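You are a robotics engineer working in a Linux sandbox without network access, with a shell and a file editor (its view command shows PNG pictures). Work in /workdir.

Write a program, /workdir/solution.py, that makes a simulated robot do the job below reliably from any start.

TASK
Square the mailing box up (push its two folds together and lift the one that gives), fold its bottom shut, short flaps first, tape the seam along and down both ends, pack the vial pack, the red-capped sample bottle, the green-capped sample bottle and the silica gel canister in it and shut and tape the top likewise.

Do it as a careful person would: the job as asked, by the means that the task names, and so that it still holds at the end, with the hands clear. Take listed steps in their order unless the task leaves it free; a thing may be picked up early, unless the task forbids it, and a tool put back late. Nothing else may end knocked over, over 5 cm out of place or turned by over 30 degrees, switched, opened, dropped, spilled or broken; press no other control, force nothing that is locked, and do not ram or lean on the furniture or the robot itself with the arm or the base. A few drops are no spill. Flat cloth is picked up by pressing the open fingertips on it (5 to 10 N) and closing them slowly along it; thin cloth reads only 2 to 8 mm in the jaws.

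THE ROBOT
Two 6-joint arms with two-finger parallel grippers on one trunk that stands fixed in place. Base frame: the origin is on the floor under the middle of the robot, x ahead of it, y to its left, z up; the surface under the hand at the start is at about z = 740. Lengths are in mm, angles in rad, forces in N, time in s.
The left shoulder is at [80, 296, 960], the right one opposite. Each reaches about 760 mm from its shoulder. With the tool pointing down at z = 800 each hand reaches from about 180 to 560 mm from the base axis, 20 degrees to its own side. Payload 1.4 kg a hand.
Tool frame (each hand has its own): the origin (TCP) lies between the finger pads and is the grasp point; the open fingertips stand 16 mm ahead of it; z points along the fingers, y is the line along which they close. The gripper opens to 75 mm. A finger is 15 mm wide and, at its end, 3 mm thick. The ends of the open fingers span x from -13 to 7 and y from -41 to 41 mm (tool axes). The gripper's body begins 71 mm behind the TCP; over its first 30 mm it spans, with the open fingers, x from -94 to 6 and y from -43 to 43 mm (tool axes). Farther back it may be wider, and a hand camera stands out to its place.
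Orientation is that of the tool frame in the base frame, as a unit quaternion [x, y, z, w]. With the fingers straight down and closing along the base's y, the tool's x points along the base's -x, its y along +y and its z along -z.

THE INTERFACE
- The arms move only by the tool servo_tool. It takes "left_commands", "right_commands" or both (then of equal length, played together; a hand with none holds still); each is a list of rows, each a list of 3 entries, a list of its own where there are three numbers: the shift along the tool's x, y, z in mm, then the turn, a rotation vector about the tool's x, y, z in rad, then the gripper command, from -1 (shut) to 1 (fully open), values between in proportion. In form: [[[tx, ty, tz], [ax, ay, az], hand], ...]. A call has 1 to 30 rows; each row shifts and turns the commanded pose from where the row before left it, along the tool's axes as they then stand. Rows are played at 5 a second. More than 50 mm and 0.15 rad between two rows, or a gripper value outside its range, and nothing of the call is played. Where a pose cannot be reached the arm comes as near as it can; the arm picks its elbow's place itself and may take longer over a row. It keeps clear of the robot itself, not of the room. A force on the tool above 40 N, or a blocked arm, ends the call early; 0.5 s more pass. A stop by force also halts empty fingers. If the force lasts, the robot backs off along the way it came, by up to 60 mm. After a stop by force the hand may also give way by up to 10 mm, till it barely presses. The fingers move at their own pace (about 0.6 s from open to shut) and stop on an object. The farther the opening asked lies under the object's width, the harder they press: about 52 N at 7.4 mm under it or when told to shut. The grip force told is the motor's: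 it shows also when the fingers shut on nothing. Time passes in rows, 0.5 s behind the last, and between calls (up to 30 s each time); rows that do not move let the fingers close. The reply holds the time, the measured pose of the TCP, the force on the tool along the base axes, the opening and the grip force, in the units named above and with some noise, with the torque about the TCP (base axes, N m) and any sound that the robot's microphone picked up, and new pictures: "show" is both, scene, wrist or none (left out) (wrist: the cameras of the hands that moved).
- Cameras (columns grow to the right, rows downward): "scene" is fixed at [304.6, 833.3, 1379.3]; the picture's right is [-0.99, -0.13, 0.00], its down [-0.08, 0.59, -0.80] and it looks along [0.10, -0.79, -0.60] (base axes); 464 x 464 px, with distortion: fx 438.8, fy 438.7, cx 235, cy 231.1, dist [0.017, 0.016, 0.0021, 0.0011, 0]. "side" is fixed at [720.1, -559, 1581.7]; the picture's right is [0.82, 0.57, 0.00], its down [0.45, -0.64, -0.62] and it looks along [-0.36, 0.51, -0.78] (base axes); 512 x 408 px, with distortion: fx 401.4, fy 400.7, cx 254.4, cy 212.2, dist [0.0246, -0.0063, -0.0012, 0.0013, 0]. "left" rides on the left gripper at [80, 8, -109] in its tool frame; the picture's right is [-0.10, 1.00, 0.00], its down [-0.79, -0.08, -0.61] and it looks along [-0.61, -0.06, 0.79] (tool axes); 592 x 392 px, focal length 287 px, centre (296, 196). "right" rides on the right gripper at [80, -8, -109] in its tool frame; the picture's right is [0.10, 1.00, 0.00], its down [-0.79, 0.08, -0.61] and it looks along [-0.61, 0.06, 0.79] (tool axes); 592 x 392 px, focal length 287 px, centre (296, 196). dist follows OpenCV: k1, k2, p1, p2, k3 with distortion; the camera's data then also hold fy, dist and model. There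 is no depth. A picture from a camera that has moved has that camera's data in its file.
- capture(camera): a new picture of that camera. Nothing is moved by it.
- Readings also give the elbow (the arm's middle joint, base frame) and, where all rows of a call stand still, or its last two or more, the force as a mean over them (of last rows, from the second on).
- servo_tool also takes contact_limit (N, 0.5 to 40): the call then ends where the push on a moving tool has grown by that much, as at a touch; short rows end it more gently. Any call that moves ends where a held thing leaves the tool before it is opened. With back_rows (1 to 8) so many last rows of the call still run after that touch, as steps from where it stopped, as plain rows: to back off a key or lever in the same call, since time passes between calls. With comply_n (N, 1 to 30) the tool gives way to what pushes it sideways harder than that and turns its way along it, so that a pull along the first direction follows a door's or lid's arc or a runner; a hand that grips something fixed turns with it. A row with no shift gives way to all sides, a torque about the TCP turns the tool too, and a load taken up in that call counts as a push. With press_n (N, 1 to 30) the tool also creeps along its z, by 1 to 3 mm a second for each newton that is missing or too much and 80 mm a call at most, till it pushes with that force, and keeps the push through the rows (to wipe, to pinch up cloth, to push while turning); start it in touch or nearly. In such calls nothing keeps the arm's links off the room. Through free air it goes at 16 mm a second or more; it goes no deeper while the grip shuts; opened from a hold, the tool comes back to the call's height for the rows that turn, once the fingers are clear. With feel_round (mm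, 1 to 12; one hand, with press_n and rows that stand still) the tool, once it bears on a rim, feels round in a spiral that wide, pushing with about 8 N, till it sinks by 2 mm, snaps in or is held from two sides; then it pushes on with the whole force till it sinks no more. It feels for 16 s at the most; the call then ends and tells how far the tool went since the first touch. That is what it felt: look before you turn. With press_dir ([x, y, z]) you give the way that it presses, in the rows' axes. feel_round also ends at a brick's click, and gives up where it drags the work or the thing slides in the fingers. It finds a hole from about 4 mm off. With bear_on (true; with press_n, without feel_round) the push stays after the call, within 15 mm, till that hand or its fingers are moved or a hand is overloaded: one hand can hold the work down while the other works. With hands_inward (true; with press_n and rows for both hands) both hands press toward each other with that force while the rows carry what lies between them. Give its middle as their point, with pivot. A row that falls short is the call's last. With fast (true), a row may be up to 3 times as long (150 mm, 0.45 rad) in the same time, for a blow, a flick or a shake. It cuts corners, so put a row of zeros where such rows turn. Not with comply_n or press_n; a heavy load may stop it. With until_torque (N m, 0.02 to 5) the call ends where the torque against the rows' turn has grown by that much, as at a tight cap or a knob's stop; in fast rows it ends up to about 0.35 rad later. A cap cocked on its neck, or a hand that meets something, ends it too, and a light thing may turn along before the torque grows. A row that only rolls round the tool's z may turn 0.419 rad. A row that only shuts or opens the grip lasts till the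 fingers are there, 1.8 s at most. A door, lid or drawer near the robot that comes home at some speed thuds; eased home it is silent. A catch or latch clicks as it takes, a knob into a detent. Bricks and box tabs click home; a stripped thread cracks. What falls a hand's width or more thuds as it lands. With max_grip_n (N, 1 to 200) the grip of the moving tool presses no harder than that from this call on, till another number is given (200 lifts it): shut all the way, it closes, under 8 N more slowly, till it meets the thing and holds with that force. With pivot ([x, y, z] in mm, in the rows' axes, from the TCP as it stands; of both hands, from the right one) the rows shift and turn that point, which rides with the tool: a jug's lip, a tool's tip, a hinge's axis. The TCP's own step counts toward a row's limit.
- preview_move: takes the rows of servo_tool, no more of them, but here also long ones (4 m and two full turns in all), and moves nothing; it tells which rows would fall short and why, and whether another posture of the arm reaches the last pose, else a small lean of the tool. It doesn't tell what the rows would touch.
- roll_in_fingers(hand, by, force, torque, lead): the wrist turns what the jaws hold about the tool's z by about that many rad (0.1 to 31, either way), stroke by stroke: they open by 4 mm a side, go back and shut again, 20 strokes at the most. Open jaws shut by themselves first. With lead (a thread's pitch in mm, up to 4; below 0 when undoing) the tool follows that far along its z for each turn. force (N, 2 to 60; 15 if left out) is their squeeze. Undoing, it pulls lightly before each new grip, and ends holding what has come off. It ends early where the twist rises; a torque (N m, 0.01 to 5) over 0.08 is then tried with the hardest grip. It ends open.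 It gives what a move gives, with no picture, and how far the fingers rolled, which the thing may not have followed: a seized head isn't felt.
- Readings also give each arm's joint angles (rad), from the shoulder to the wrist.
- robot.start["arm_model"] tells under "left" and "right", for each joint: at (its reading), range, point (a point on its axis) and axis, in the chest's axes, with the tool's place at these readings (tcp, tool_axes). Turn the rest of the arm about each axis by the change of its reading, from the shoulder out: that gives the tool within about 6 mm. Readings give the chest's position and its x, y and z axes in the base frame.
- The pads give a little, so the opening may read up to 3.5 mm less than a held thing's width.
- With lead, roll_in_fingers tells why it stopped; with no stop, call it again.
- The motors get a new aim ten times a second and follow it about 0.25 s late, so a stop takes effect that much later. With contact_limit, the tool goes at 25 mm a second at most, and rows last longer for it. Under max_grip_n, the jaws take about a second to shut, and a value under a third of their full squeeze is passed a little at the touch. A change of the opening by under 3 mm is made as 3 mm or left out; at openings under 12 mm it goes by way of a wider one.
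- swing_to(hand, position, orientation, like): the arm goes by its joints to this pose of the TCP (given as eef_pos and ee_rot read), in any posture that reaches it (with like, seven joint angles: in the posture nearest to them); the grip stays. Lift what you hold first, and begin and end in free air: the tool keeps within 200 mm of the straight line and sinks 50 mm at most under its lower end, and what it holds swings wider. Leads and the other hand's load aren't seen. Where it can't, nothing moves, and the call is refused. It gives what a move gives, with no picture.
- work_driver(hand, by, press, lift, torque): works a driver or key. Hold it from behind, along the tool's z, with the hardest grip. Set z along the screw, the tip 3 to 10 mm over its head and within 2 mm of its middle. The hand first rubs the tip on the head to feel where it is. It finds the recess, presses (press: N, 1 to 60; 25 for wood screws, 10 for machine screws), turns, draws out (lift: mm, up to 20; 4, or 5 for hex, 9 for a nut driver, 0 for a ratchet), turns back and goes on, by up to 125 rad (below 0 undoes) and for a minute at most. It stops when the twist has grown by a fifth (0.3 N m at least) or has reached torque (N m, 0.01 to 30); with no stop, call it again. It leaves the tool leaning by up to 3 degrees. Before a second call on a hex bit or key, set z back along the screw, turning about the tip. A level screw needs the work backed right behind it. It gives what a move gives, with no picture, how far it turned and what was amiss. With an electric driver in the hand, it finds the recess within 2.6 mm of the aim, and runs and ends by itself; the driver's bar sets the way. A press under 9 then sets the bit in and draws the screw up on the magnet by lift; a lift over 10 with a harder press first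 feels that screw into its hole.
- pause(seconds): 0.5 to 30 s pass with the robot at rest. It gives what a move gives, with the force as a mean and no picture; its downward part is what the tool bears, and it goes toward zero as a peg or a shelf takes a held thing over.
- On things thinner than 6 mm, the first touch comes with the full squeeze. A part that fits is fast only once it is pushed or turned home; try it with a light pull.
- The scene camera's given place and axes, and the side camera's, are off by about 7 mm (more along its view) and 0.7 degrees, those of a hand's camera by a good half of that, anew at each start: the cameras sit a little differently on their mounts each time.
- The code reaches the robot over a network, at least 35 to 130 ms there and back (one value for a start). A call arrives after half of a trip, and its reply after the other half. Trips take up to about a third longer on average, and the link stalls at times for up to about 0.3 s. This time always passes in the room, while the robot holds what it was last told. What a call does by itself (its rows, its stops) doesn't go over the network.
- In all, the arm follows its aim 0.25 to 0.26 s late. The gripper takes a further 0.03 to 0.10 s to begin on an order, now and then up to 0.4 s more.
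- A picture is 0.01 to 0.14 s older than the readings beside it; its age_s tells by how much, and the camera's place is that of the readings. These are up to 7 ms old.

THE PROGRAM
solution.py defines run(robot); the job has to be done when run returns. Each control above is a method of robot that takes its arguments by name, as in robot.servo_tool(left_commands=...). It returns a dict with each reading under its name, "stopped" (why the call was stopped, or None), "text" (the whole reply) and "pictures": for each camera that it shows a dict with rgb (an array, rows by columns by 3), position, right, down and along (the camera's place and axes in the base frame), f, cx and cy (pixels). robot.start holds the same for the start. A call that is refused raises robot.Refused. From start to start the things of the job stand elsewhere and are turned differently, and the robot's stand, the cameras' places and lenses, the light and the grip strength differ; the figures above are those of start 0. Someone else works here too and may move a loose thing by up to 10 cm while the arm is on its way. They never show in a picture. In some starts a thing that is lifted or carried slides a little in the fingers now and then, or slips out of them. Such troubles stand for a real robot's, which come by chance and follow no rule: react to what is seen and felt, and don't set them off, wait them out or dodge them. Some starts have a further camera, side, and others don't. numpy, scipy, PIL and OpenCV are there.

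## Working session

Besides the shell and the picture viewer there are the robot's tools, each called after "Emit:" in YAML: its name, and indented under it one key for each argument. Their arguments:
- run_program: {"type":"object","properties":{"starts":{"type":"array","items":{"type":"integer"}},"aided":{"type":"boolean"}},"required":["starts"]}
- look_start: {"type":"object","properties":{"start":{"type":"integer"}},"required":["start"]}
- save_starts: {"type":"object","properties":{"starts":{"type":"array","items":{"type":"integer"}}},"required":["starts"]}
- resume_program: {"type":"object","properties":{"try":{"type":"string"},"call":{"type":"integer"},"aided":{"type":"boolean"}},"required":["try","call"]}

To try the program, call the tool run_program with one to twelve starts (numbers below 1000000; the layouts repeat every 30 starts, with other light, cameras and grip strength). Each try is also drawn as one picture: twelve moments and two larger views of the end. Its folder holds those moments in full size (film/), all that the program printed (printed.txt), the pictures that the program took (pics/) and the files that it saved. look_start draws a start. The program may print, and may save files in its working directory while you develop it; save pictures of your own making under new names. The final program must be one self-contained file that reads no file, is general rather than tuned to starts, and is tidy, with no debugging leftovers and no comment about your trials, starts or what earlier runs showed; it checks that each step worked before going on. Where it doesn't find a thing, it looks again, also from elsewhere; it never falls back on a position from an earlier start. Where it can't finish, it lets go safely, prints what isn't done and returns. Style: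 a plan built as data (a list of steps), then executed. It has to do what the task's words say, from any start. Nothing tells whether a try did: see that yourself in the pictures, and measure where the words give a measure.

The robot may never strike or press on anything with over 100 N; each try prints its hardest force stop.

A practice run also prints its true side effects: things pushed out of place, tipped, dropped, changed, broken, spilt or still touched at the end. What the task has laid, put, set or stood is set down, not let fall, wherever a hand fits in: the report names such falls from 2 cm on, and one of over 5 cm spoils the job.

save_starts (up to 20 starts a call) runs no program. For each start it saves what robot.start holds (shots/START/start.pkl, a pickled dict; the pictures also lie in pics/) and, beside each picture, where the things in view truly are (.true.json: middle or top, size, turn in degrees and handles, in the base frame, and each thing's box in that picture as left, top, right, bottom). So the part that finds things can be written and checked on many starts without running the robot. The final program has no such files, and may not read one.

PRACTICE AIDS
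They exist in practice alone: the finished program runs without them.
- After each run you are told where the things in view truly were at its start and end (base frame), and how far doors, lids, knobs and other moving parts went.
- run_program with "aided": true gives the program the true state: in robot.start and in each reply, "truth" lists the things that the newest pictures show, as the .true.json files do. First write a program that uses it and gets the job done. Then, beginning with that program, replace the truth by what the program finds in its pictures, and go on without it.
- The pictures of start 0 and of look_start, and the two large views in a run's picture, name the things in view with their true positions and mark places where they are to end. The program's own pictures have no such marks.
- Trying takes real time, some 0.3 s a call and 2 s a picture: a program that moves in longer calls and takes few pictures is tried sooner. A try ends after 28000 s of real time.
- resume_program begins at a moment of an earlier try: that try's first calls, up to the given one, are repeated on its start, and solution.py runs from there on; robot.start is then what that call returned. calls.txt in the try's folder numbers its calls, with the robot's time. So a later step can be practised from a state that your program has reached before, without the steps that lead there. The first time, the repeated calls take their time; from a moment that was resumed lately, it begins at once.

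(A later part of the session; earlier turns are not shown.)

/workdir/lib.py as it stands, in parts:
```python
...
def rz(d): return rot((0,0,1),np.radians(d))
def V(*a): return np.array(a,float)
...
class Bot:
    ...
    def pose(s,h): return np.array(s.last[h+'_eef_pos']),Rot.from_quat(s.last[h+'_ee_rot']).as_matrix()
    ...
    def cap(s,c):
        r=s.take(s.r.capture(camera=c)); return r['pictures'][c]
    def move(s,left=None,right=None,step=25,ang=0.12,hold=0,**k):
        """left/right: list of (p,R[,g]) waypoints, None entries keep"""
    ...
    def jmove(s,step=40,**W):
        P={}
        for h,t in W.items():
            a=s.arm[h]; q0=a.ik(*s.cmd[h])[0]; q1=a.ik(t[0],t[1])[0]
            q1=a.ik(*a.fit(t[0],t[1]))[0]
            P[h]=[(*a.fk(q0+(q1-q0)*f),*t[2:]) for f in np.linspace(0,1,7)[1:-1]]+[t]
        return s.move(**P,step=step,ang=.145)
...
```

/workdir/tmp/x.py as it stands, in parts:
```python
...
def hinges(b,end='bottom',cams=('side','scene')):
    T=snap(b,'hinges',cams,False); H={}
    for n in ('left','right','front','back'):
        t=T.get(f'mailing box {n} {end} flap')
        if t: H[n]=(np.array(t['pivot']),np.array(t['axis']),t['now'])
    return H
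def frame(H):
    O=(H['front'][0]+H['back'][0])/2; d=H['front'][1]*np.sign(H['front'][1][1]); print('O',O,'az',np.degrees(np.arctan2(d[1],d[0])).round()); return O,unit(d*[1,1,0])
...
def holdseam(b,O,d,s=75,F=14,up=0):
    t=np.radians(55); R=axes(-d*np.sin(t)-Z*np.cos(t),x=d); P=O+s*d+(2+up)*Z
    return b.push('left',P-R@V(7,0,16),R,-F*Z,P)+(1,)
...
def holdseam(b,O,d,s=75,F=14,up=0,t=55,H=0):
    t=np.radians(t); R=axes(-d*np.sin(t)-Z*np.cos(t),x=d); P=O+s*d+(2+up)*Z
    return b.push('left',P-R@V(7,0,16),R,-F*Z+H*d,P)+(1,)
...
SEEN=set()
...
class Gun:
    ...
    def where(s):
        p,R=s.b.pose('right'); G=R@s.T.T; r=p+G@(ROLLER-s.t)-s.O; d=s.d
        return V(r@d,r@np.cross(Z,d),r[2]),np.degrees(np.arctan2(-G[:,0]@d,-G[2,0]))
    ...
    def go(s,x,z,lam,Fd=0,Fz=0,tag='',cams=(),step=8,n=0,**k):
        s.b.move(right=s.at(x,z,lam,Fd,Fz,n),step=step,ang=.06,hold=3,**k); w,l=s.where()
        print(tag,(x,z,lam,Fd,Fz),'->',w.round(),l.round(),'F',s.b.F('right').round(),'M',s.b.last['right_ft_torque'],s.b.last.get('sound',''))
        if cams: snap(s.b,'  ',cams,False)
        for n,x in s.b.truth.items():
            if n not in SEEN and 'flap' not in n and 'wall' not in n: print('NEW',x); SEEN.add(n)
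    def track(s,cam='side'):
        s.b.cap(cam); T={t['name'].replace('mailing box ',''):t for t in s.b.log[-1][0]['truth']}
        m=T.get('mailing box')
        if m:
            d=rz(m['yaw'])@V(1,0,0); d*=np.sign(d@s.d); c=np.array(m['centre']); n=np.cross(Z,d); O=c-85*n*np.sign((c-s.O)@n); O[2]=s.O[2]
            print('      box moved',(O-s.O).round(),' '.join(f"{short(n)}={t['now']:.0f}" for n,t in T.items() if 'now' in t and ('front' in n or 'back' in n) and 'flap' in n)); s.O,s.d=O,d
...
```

View /workdir/start0/pics/000_scene.png

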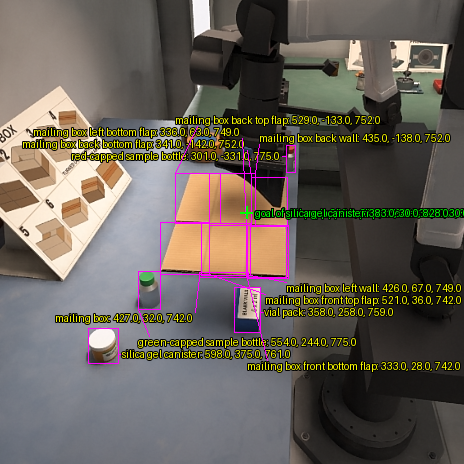

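View /workdir/start0/pics/000_side.png

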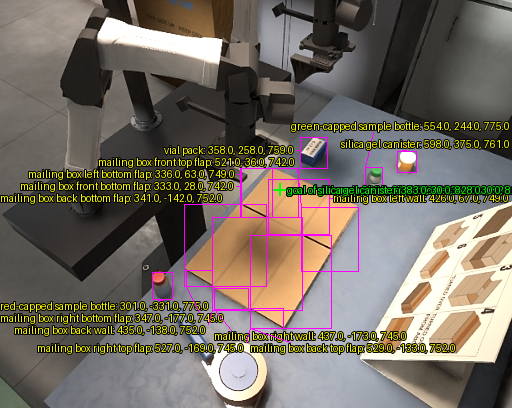

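```bash
cd /workdir; ls runs/033_start0 runs/033_start0/film; grep -v TXT runs/033_start0/printed.txt | tail -40 | cut -c1-200; grep TXT runs/033_start0/printed.txt | sort | uniq -c | sort -rn | head; cat exp/e12.py exp/e11.py | head -60
```

```text
runs/033_start0:
calls.txt
film
film.png
log.pkl
pics
printed.txt
solution.py

runs/033_start0/film:
00_309s.png
01_309s.png
02_309s.png
03_309s.png
04_309s.png
05_309s.png
06_328s.png
07_328s.png
08_339s.png
09_339s.png
10_339s.png
11_339s.png
hinges lbf=96 lw=89 fbf=90 bbf=88 bw=91 rbf=103 [359.0, -67.0, 876.0] -69.0 90
O [441. -38. 927.] az 110.0
 t311.4 l p[408.9  41.4 939.6] dp[ 34.2 -22.7  63.6] dR[-9.8 -9.7  1.8] F[-1.9  4.8 20.1] w75.0 g0.2  
      box moved [-3.  1.  0.] fbf=90 bbf=90 ftf=1 btf=1
 (-150, -45, -40, 0, 0) -> [-149.    1.  -43.] -40.0 F [-2.  1. -4.] M [-0.14, -0.04, -0.01] 
 (-134, -45, -40, 3, 0) -> [-135.    3.  -42.] -41.0 F [ 2. -4. -4.] M [-0.44, -0.1, 0.08] 
 (-134, -39, -40, 3, 0) -> [-135.    4.  -38.] -41.0 F [ 1. -4. -5.] M [-0.53, -0.17, 0.12] 
      box moved [0. 0. 0.] fbf=90 bbf=90 ftf=1 btf=1
 (-134, -20, -40, 4, 0) -> [-134.    2.  -23.] -41.0 F [ 2. -4. -6.] M [-0.68, -0.25, 0.04] 
 (-134, -3, -35, 4, 0) -> [-135.    2.   -5.] -36.0 F [ 2. -4. -5.] M [-0.7, -0.27, 0.07] 
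      box moved [0. 0. 0.] fbf=90 bbf=90 ftf=1 btf=1
 (-131, 8, -20, 2.8, 2.8) -> [-138.    8.  -11.] -20.0 F [ 2. -4. -5.] M [-0.57, -0.25, 0.12] 
 (-120, 14, -5, 3, 4) -> [-136.   17.  -16.] -3.0 F [ 4. -5. -4.] M [-0.76, -0.35, 0.22] 
 (-100, 14, 10, 2, 9) -> [-131.   67.  -56.] 14.0 F [ 1. -6. -4.] M [-0.65, -0.38, 0.36] 
      box moved [-1.  0.  0.] fbf=90 bbf=90 ftf=1
 (-60, 14, 15, 2, 9) -> [-132.   74.  -52.] 23.0 F [  2. -11.  -4.] M [-0.88, -0.48, 0.24] 
 (-20, 14, 15, 2, 9) -> [-124.   81.  -45.] 28.0 F [  2. -13.  -3.] M [-1.27, -0.42, 0.22] 
 (10, 14, 15, 2, 9) -> [-114.   83.  -34.] 30.0 F [  3. -14.  -1.] M [-1.53, -0.52, 0.23] 
      box moved [-7.  8.  0.] fbf=91 bbf=90 ftf=4
 t339.1 l p[399.2  51.7 940.8] dp[ 24.5 -12.4  64.8] dR[-7.5 -8.   1.7] F[-1.3  6.5 23.3] w75.0 g0.1  
      3   TXT heard: rip
      1   TXT heard: snap
def main(b):
    H=hinges(b); O,d=frame(H); O[2]-=4
    cfg={'left':(O+120*d,-d,0),'right':(O-120*d,d,-5)}
    tl=lambda th:np.interp(th,(90,135,170),(38,28,4))
    def at(h,th,gap=0,F=0):
        hg,nn,kap=cfg[h]; p,R,N,P=onflap(hg,nn,th,tl(th),kap,60,gap)
        return b.push(h,p,R,-F*N,P)
    b.move(**{h:at(h,70,10) for h in cfg})
    for top,dw in ((135,10),(150,0),(165,0),(165,10)):
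        b.move(**{h:[at(h,t,0,3) for t in range(75,top+1,15)] for h in cfg},step=12,hold=2)
        if dw: b.take(b.r.pause(seconds=dw))
        snap(b,f'{top}')
        b.move(**{h:[at(h,t,3) for t in range(top,59,-15)] for h in cfg},step=12,hold=2); snap(b,f'back',hands=False)
    b.move(**{h:(b.cmd[h][0]+40*Z-20*cfg[h][1],None) for h in cfg})
    b.take(b.r.pause(seconds=20)); snap(b,'later',hands=False)
def main(b):
    H=hinges(b); O,d=frame(H); p,R=b.cmd['left']
    c=V(425,-20,O[2])
    b.move(left=[(O+(c-O)*f+rz(-26*f)@(p-O)+5*Z,rz(-26*f)@R) for f in (0,.5,1)],step=10); b.move(left=(b.cmd['left'][0]-5*Z,None),hold=1)
    b.grip('left',0); p,R=b.cmd['left']; b.move(left=(p-60*R[:,2]+10*Z,R),step=15); b.move(left=(V(400,230,1040),None))
    H=hinges(b); O,d=frame(H); O[2]-=4
    foldpair(b,{'left':(O+120*d,-d,(0,0,0,0)),'right':(O-120*d,d,(10,5,-10,-5))})
    hinges(b)
```

```bash
cd /workdir; ./pic 33 side,scene 3 1.0 - -6:
```

```text
6
```

View /workdir/tmp/m.png

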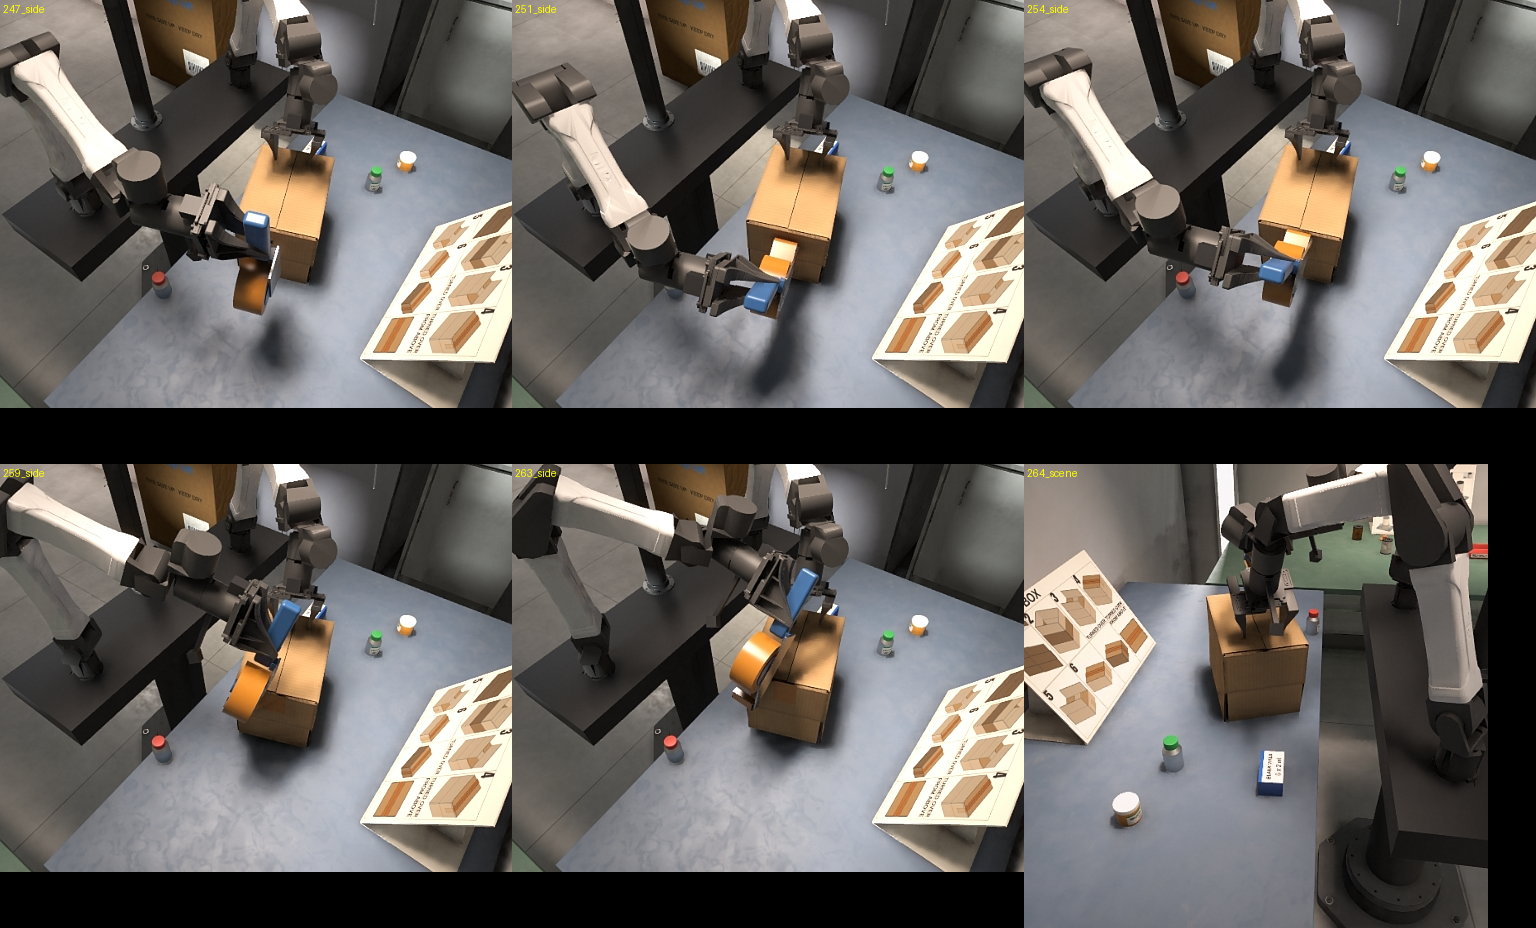

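```bash
cd /workdir; cat > exp/e15.py <<'E'
def main(b):
    H=hinges(b); O,d=frame(H); SEEN.update(b.truth); g=Gun(b,O,d)
    b.move(left=[holdseam(b,O,d,85,14,0,40),holdseam(b,O,d,90,20,0,30,-3)],step=10,hold=2); g.track()
    g.go(-150,-55,-40,step=20)
    g.go(-134,-55,-40,3.5); g.go(-134,-45,-40,3.5); g.go(-134,-20,-40,3.5); g.go(-134,-5,-40,3.5); x0=g.where()[0][0]
    for z in range(3,50,5):
        g.go(-134,z,-40,3.5)
        if g.where()[0][0]>x0+11: break
    g.go(-112,14,-35,2,3); g.go(-100,14,-25,2,5); b.cap('side'); g.go(-80,14,-10,2,5);  g.go(-50,14,0,2,5); b.cap('side'); g.go(-20,14,5,2,4); g.go(10,14,5,2,3); g.track(); b.cap('scene')
E
cat exp/fold2.py exp/gun.py exp/e15.py > tmp/x.py; ./mk tmp/x.py 29 203
```

```text
/workdir/runs/029_start0 None 203 308.8 s capture
```

Emit:
resume_program:
  try: "029_start0"
  call: 203
  aided: true

```text
start 0: the program ran to its end; ended at 340 s after 20 calls; force stops 0; side effects: post carton back bottom is still touched; post carton front bottom is still touched; post gun is still touched; picture: runs/034_start0/film.png
truly, at the start (base frame, mm): mailing box middle [427.0, 32.0, 742.0], turned -87.0 degrees; vial pack middle [358.0, 258.0, 759.0], turned -87.0 degrees; mailing box inside top [383.0, 30.0, 828.0], turned -87.0 degrees; red-capped sample bottle middle [301.0, -331.0, 775.0], turned -74.0 degrees; green-capped sample bottle middle [554.0, 244.0, 775.0], turned 61.0 degrees; silica gel canister middle [598.0, 375.0, 761.0], turned -93.0 degrees; mailing box back bottom flap middle [341.0, -142.0, 752.0], turned to 0.0 degrees (shut 90.0, open 0.0); mailing box right bottom flap middle [347.0, -177.0, 745.0], turned to -0.0 degrees (shut 90.0, open 0.0); mailing box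 back wall middle [435.0, -138.0, 752.0], turned to 178.0 degrees (shut 90.0, open 0.0); mailing box right wall middle [437.0, -173.0, 745.0], turned to 2.0 degrees (shut 90.0, open 0.0); mailing box front bottom flap middle [333.0, 28.0, 742.0], turned to 0.0 degrees (shut 90.0, open 0.0); mailing box left bottom flap middle [336.0, 63.0, 749.0], turned to 0.0 degrees (shut 90.0, open 0.0); mailing box left wall middle [426.0, 67.0, 749.0], turned to 2.0 degrees (shut 90.0, open 0.0); mailing box back top flap middle [529.0, -133.0, 752.0], turned to 0.0 degrees (shut 90.0, open 0.0); mailing box right top flap middle [527.0, -169.0, 745.0], turned to -0.0 degrees (shut 90.0, open 0.0); mailing box front top flap middle [521.0, 36.0, 742.0], turned to 0.0 degrees (shut 90.0, open 0.0)
truly, at the end (base frame, mm): mailing box middle [357.0, -67.0, 876.0], turned -69.0 degrees; vial pack middle [358.0, 258.0, 759.0], turned -87.0 degrees; mailing box inside top [439.0, -37.0, 921.0], turned -69.0 degrees; red-capped sample bottle middle [301.0, -331.0, 775.0], turned -74.0 degrees; green-capped sample bottle middle [554.0, 245.0, 775.0], turned 62.0 degrees; silica gel canister middle [598.0, 375.0, 761.0], turned -93.0 degrees; mailing box left bottom flap middle [411.0, 36.0, 918.0], turned to 96.2 degrees (shut 90.0, open 0.0); mailing box left wall middle [397.0, 76.0, 876.0], turned to 89.1 degrees (shut 90.0, open 0.0); blue tape gun middle [442.0, -55.0, 1085.0], turned -106.0 degrees; mailing box front bottom flap middle [398.0, -52.0, 927.0], turned to 90.6 degrees (shut 90.0, open 0.0); mailing box back bottom flap middle [480.0, -24.0, 927.0], turned to 89.5 degrees (shut 90.0, open 0.0); mailing box back wall middle [521.0, -9.0, 876.0], turned to 90.9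 degrees (shut 90.0, open 0.0); mailing box right bottom flap middle [468.0, -113.0, 913.0], turned to 103.2 degrees (shut 90.0, open 0.0); mailing box left top flap middle [397.0, 75.0, 786.0], turned to 1.0 degrees (shut 90.0, open 0.0); mailing box front top flap middle [359.0, -67.0, 783.0], turned to 1.7 degrees (shut 90.0, open 0.0); mailing box back top flap middle [521.0, -9.0, 783.0], turned to -0.2 degrees (shut 90.0, open 0.0)
truly, parts that move: mailing box back bottom flap turns from 90 (shut) to 0 (open) degrees: 0 at the start, 0 to 89.5 on the way, 89.5 at the end; mailing box right bottom flap turns from 90 (shut) to 0 (open) degrees: -0 at the start, -0 to 103.2 on the way, 103.2 at the end; mailing box back wall turns from 90 (shut) to 0 (open) degrees: 178 at the start, 90.9 to 178 on the way, 90.9 at the end; mailing box right wall turns from 90 (shut) to 0 (open) degrees: 2 at the start, 2 to 89.1 on the way, 89.1 at the end; mailing box front bottom flap turns from 90 (shut) to 0 (open) degrees: 0 at the start, 0 to 90.6 on the way, 90.6 at the end; mailing box left bottom flap turns from 90 (shut) to 0 (open) degrees: 0 at the start, 0 to 96.2 on the way, 96.2 at the end; mailing box left wall turns from 90 (shut) to 0 (open) degrees: 2 at the start, 2 to 89.1 on the way, 89.1 at the end; mailing box back top flap turns from 90 (shut) to 0 (open) degrees: 0 at the start, -0.2 to 1.3 on the way, -0.2 at the end
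hinges lbf=96 lw=89 fbf=90 bbf=88 bw=91 rbf=103 [359.0, -67.0, 876.0] -69.0 90
O [441. -38. 927.] az 110.0
      box moved [-3.  1.  0.] fbf=90 bbf=88 ftf=0 btf=1
 (-150, -55, -40, 0, 0) -> [-149.    1.  -54.] -40.0 F [-2.  1. -4.] M [-0.14, -0.03, -0.01] 
  TXT heard: rip
 (-134, -55, -40, 3.5, 0) -> [-134.    3.  -51.] -41.0 F [ 2. -5. -4.] M [-0.48, -0.12, 0.09] 
 (-134, -45, -40, 3.5, 0) -> [-135.    3.  -46.] -41.0 F [ 1. -3. -6.] M [-0.63, -0.25, 0.12] 
  TXT heard: rip
 (-134, -20, -40, 3.5, 0) -> [-134.    2.  -21.] -41.0 F [ 1. -4. -5.] M [-0.64, -0.27, 0.08] 
  TXT heard: rip
 (-134, -5, -40, 3.5, 0) -> [-134.    2.   -5.] -41.0 F [ 1. -4. -6.] M [-0.65, -0.28, 0.07] 
  TXT heard: rip
 (-134, 3, -40, 3.5, 0) -> [-117.    8.   14.] -43.0 F [-0. -1. -4.] M [-0.23, -0.05, 0.03] 
 (-112, 14, -35, 2, 3) -> [-116.    1.   15.] -34.0 F [ 1. -2. -1.] M [-0.07, 0.03, 0.2] 
 (-100, 14, -25, 2, 5) -> [-113.   -3.   17.] -23.0 F [ 2. -4.  2.] M [-0.13, 0.1, 0.17] 
  TXT heard: rip
 (-80, 14, -10, 2, 5) -> [-62.   2.  19.] -13.0 F [ 1. -1.  0.] M [0.34, 0.0, 0.03] 
  TXT heard: rip, rip
 (-50, 14, 0, 2, 5) -> [-30.  -1.  21.] -3.0 F [-1. -1. -1.] M [0.25, -0.04, 0.02] 
  TXT heard: rip
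 (-20, 14, 5, 2, 4) -> [ 1. -2. 22.] 2.0 F [-0. -0. -1.] M [0.14, -0.04, -0.01] 
 (10, 14, 5, 2, 3) -> [32. -3. 23.] 2.0 F [-1. -2. -2.] M [0.12, -0.05, 0.03] 
      box moved [-2.  0.  0.] fbf=91 bbf=90 ftf=2 btf=-0
```

```bash
cd /workdir; ./pic 34 side 3 2.2 170,90,400,330 -3:
```

```text
3
```

View /workdir/tmp/m.png

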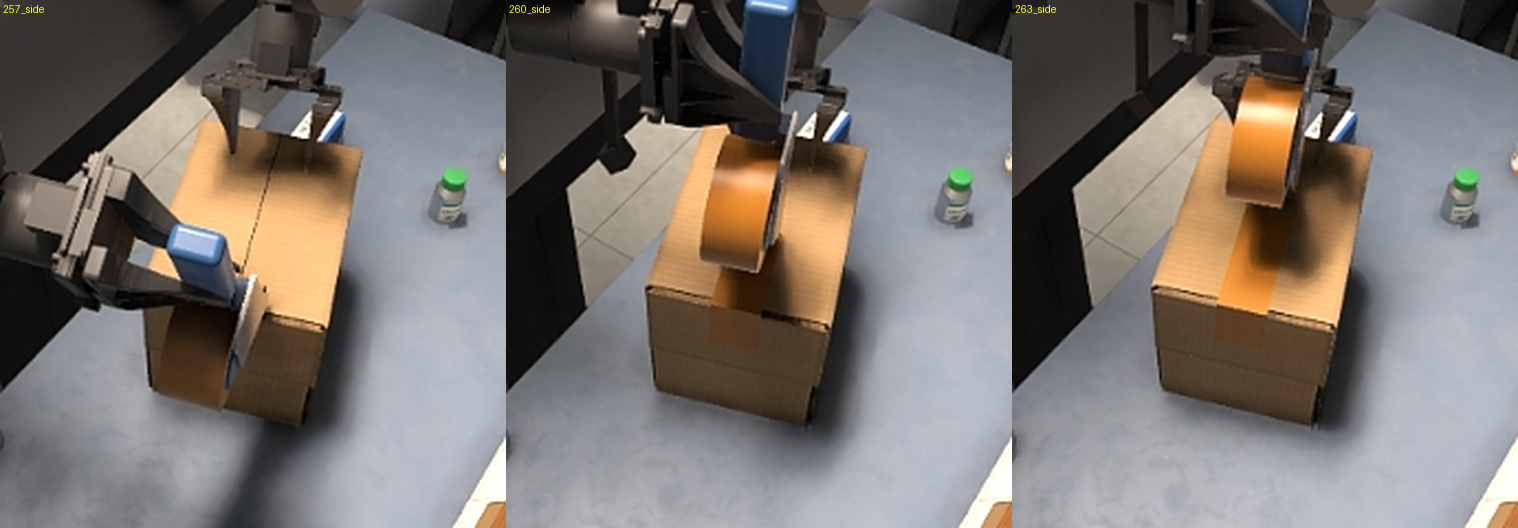

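```bash
cd /workdir; tail -3 runs/034_start0/calls.txt; cat > exp/e16.py <<'E'
def main(b):
    O=V(441-5,-38+1,927); d=rz(110)@V(1,0,0); SEEN.update(b.truth); g=Gun(b,O,d)
    g.go(10,14,10,0,8)
    p,R=b.pose('left'); b.move(left=[(p+15*Z,R),(p+40*Z+80*d,R)]); b.jmove(left=(V(330,480,1000),rz(20)@D)); g.track()
    g.go(50,14,20,0,8); g.go(85,14,35,0,7); g.go(110,14,45,0,5); g.track(); b.cap('scene')
    g.go(125,14,48,0,2); g.go(134,5,50,0,0);  g.go(134,-10,50,-1,0); g.track(); g.go(134,-30,50,-1.5,0); g.track(); g.go(134,-55,50,-1.5,0); g.track(); b.cap('scene')
    for lam in (40,32,25,18):
        g.go(134,-55,lam,-1,0); b.cap('scene')
        if 'snap' in str([e[0]['text'] for e in b.log[-3:]]): break
    g.go(170,-55,lam,0,0); b.cap('scene');g.go(200,0,lam,0,0); b.cap('scene'); g.track()
E
cat exp/fold2.py exp/gun.py exp/e16.py > tmp/x.py; ./mk tmp/x.py 34 223
```

```text
221 339.5 s servo_tool
222 339.6 s capture
223 339.8 s capture
/workdir/runs/034_start0 None 223 339.8 s capture
```

Emit:
resume_program:
  try: "034_start0"
  call: 223
  aided: true

```text
start 0: the program ran to its end; ended at 383 s after 31 calls; force stops 0; side effects: post gun is still touched; picture: runs/035_start0/film.png
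truly, at the start (base frame, mm): mailing box middle [427.0, 32.0, 742.0], turned -87.0 degrees; vial pack middle [358.0, 258.0, 759.0], turned -87.0 degrees; mailing box inside top [383.0, 30.0, 828.0], turned -87.0 degrees; red-capped sample bottle middle [301.0, -331.0, 775.0], turned -74.0 degrees; green-capped sample bottle middle [554.0, 244.0, 775.0], turned 61.0 degrees; silica gel canister middle [598.0, 375.0, 761.0], turned -93.0 degrees; mailing box back bottom flap middle [341.0, -142.0, 752.0], turned to 0.0 degrees (shut 90.0, open 0.0); mailing box right bottom flap middle [347.0, -177.0, 745.0], turned to -0.0 degrees (shut 90.0, open 0.0); mailing box back wall middle [435.0, -138.0, 752.0], turned to 178.0 degrees (shut 90.0, open 0.0); mailing box right wall middle [437.0, -173.0, 745.0], turned to 2.0 degrees (shut 90.0, open 0.0); mailing box front bottom flap middle [333.0, 28.0, 742.0], turned to 0.0 degrees (shut 90.0, open 0.0); mailing box left bottom flap middle [336.0, 63.0, 749.0], turned to 0.0 degrees (shut 90.0, open 0.0); mailing box left wall middle [426.0, 67.0, 749.0], turned to 2.0 degrees (shut 90.0, open 0.0); mailing box back top flap middle [529.0, -133.0, 752.0], turned to 0.0 degrees (shut 90.0, open 0.0); mailing box right top flap middle [527.0, -169.0, 745.0], turned to -0.0 degrees (shut 90.0, open 0.0); mailing box front top flap middle [521.0, 36.0, 742.0], turned to 0.0 degrees (shut 90.0, open 0.0)
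truly, at the end (base frame, mm): mailing box middle [370.0, -83.0, 876.0], turned -70.0 degrees; vial pack middle [358.0, 258.0, 759.0], turned -87.0 degrees; mailing box inside top [452.0, -53.0, 921.0], turned -70.0 degrees; red-capped sample bottle middle [301.0, -331.0, 775.0], turned -74.0 degrees; green-capped sample bottle middle [554.0, 245.0, 775.0], turned 62.0 degrees; silica gel canister middle [598.0, 375.0, 761.0], turned -93.0 degrees; blue tape gun middle [371.0, 121.0, 1076.0], turned -92.0 degrees; mailing box left bottom flap middle [425.0, 19.0, 919.0], turned to 95.8 degrees (shut 90.0, open 0.0); mailing box left wall middle [411.0, 60.0, 876.0], turned to 89.1 degrees (shut 90.0, open 0.0); mailing box front bottom flap middle [411.0, -68.0, 927.0], turned to 90.5 degrees (shut 90.0, open 0.0); mailing box back bottom flap middle [494.0, -41.0, 928.0], turned to 89.5 degrees (shut 90.0, open 0.0); mailing box back wall middle [534.0, -26.0, 876.0], turned to 90.9 degrees (shut 90.0, open 0.0); mailing box left top flap middle [411.0, 59.0, 787.0], turned to 1.0 degrees (shut 90.0, open 0.0); mailing box right bottom flap middle [480.0, -129.0, 914.0], turned to 102.5 degrees (shut 90.0, open 0.0); mailing box front top flap middle [370.0, -83.0, 783.0], turned to -0.7 degrees (shut 90.0, open 0.0); mailing box back top flap middle [533.0, -26.0, 783.0], turned to 1.4 degrees (shut 90.0, open 0.0)
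truly, parts that move: mailing box back bottom flap turns from 90 (shut) to 0 (open) degrees: 0 at the start, 0 to 89.7 on the way, 89.5 at the end; mailing box right bottom flap turns from 90 (shut) to 0 (open) degrees: -0 at the start, -0 to 103.2 on the way, 102.5 at the end; mailing box back wall turns from 90 (shut) to 0 (open) degrees: 178 at the start, 90.9 to 178 on the way, 90.9 at the end; mailing box right wall turns from 90 (shut) to 0 (open) degrees: 2 at the start, 2 to 89.1 on the way, 89.1 at the end; mailing box front bottom flap turns from 90 (shut) to 0 (open) degrees: 0 at the start, 0 to 90.6 on the way, 90.5 at the end; mailing box left bottom flap turns from 90 (shut) to 0 (open) degrees: 0 at the start, 0 to 96.2 on the way, 95.8 at the end; mailing box left wall turns from 90 (shut) to 0 (open) degrees: 2 at the start, 2 to 89.1 on the way, 89.1 at the end; mailing box back top flap turns from 90 (shut) to 0 (open) degrees: 0 at the start, -0.3 to 2.3 on the way, 1.4 at the end
  TXT heard: rip
 (10, 14, 10, 0, 8) -> [22. -2. 20.] 7.0 F [-0. -1.  4.] M [0.37, 0.07, 0.05] 
      box moved [ 0. -1.  0.] fbf=90 bbf=90 ftf=2 btf=-0
 (50, 14, 20, 0, 8) -> [43. -1. 19.] 20.0 F [ 0. -2.  4.] M [-0.18, -0.18, 0.01] 
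 (85, 14, 35, 0, 7) -> [76.  2. 18.] 35.0 F [-1. -3.  2.] M [-0.34, -0.26, 0.0] 
 (110, 14, 45, 0, 5) -> [103.   1.  18.] 45.0 F [ 1. -2.  1.] M [-0.38, -0.15, 0.0] 
      box moved [3. 2. 0.] fbf=90 bbf=90 ftf=0 btf=2
 (125, 14, 48, 0, 2) -> [119.   2.  20.] 48.0 F [-0. -3. -3.] M [-0.01, 0.13, -0.07] 
 (134, 5, 50, 0, 0) -> [135.  -0.  10.] 49.0 F [ 1. -2. -4.] M [0.28, 0.13, 0.04] 
 (134, -10, 50, -1, 0) -> [129.   0.   1.] 50.0 F [ 0.  1. -2.] M [0.25, 0.07, 0.04] 
      box moved [ 2. -6.  0.] fbf=90 bbf=90 ftf=0 btf=1
 (134, -30, 50, -1.5, 0) -> [126.  -2.  -0.] 52.0 F [0. 5. 1.] M [-0.2, -0.02, -0.09] 
      box moved [ 5. -8.  0.] fbf=90 bbf=90 ftf=0 btf=1
 (134, -55, 50, -1.5, 0) -> [128.  -7.  -3.] 54.0 F [-2.  7.  5.] M [-0.74, 0.01, -0.21] 
      box moved [ 4. -6.  0.] fbf=90 bbf=90 ftf=0 btf=1
 (134, -55, 40, -1, 0) -> [130. -11.   1.] 42.0 F [-2.  4.  6.] M [-0.78, 0.23, -0.22] 
 (134, -55, 32, -1, 0) -> [130. -16.   4.] 33.0 F [-1.  2.  7.] M [-0.78, 0.21, -0.11] 
 (134, -55, 25, -1, 0) -> [130. -20.   6.] 25.0 F [-1.  2.  6.] M [-0.65, 0.29, 0.02] 
 (134, -55, 18, -1, 0) -> [135. -25.   9.] 15.0 F [-2.  0.  6.] M [-0.42, 0.27, -0.09] 
  TXT heard: snap
 (170, -55, 18, 0, 0) -> [172.  -3. -51.] 17.0 F [-0. -0. -6.] M [0.18, -0.01, 0.02] 
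 (200, 0, 18, 0, 0) -> [203.  -3.   7.] 16.0 F [-0. -2. -6.] M [0.26, -0.01, 0.06] 
      box moved [-0.  2.  0.] fbf=90 bbf=90 ftf=-1 btf=1
```

```bash
cd /workdir; ./pic 35 scene 4 1.5 110,0,370,300
```

```text
9
```

View /workdir/tmp/m.png

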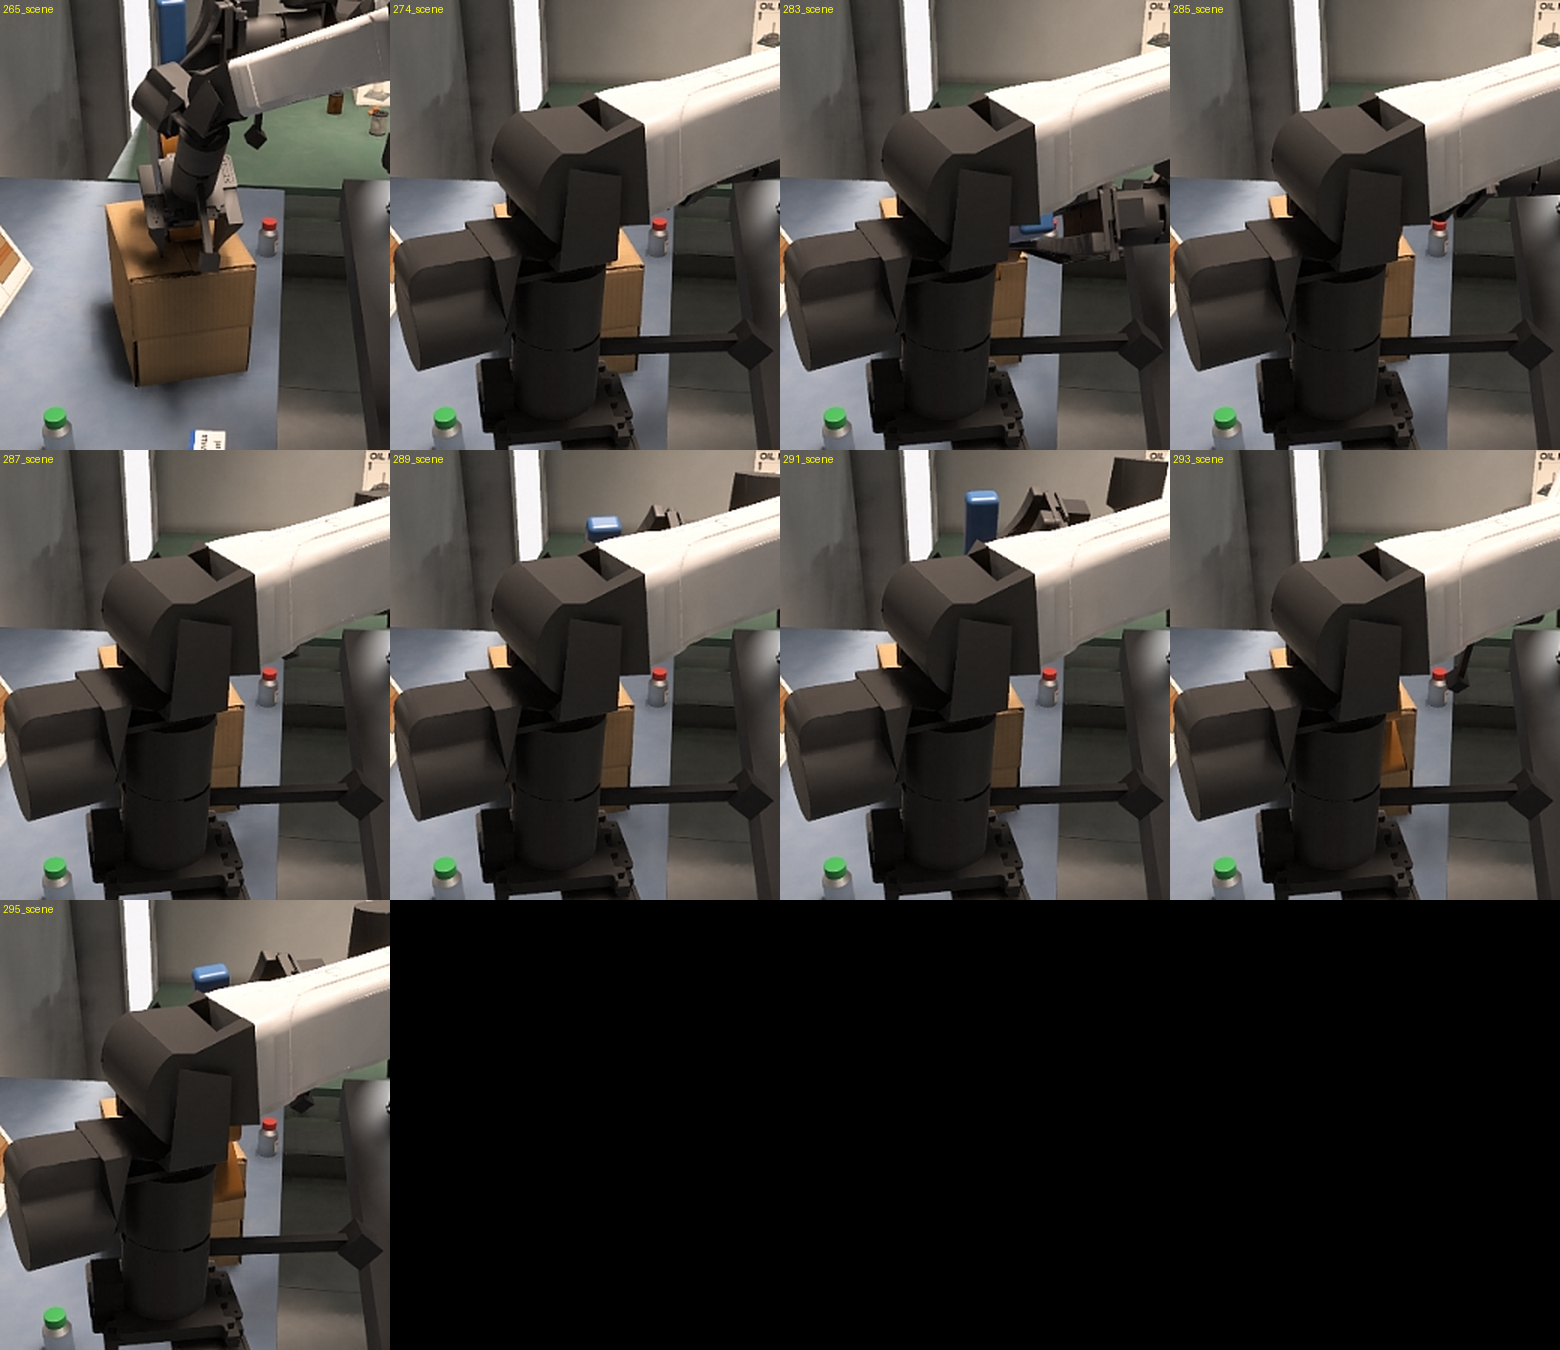

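```bash
cd /workdir; ./pic 35 side 3 2.2 190,60,420,300 0,1,2,4,5
```

```text
5
```

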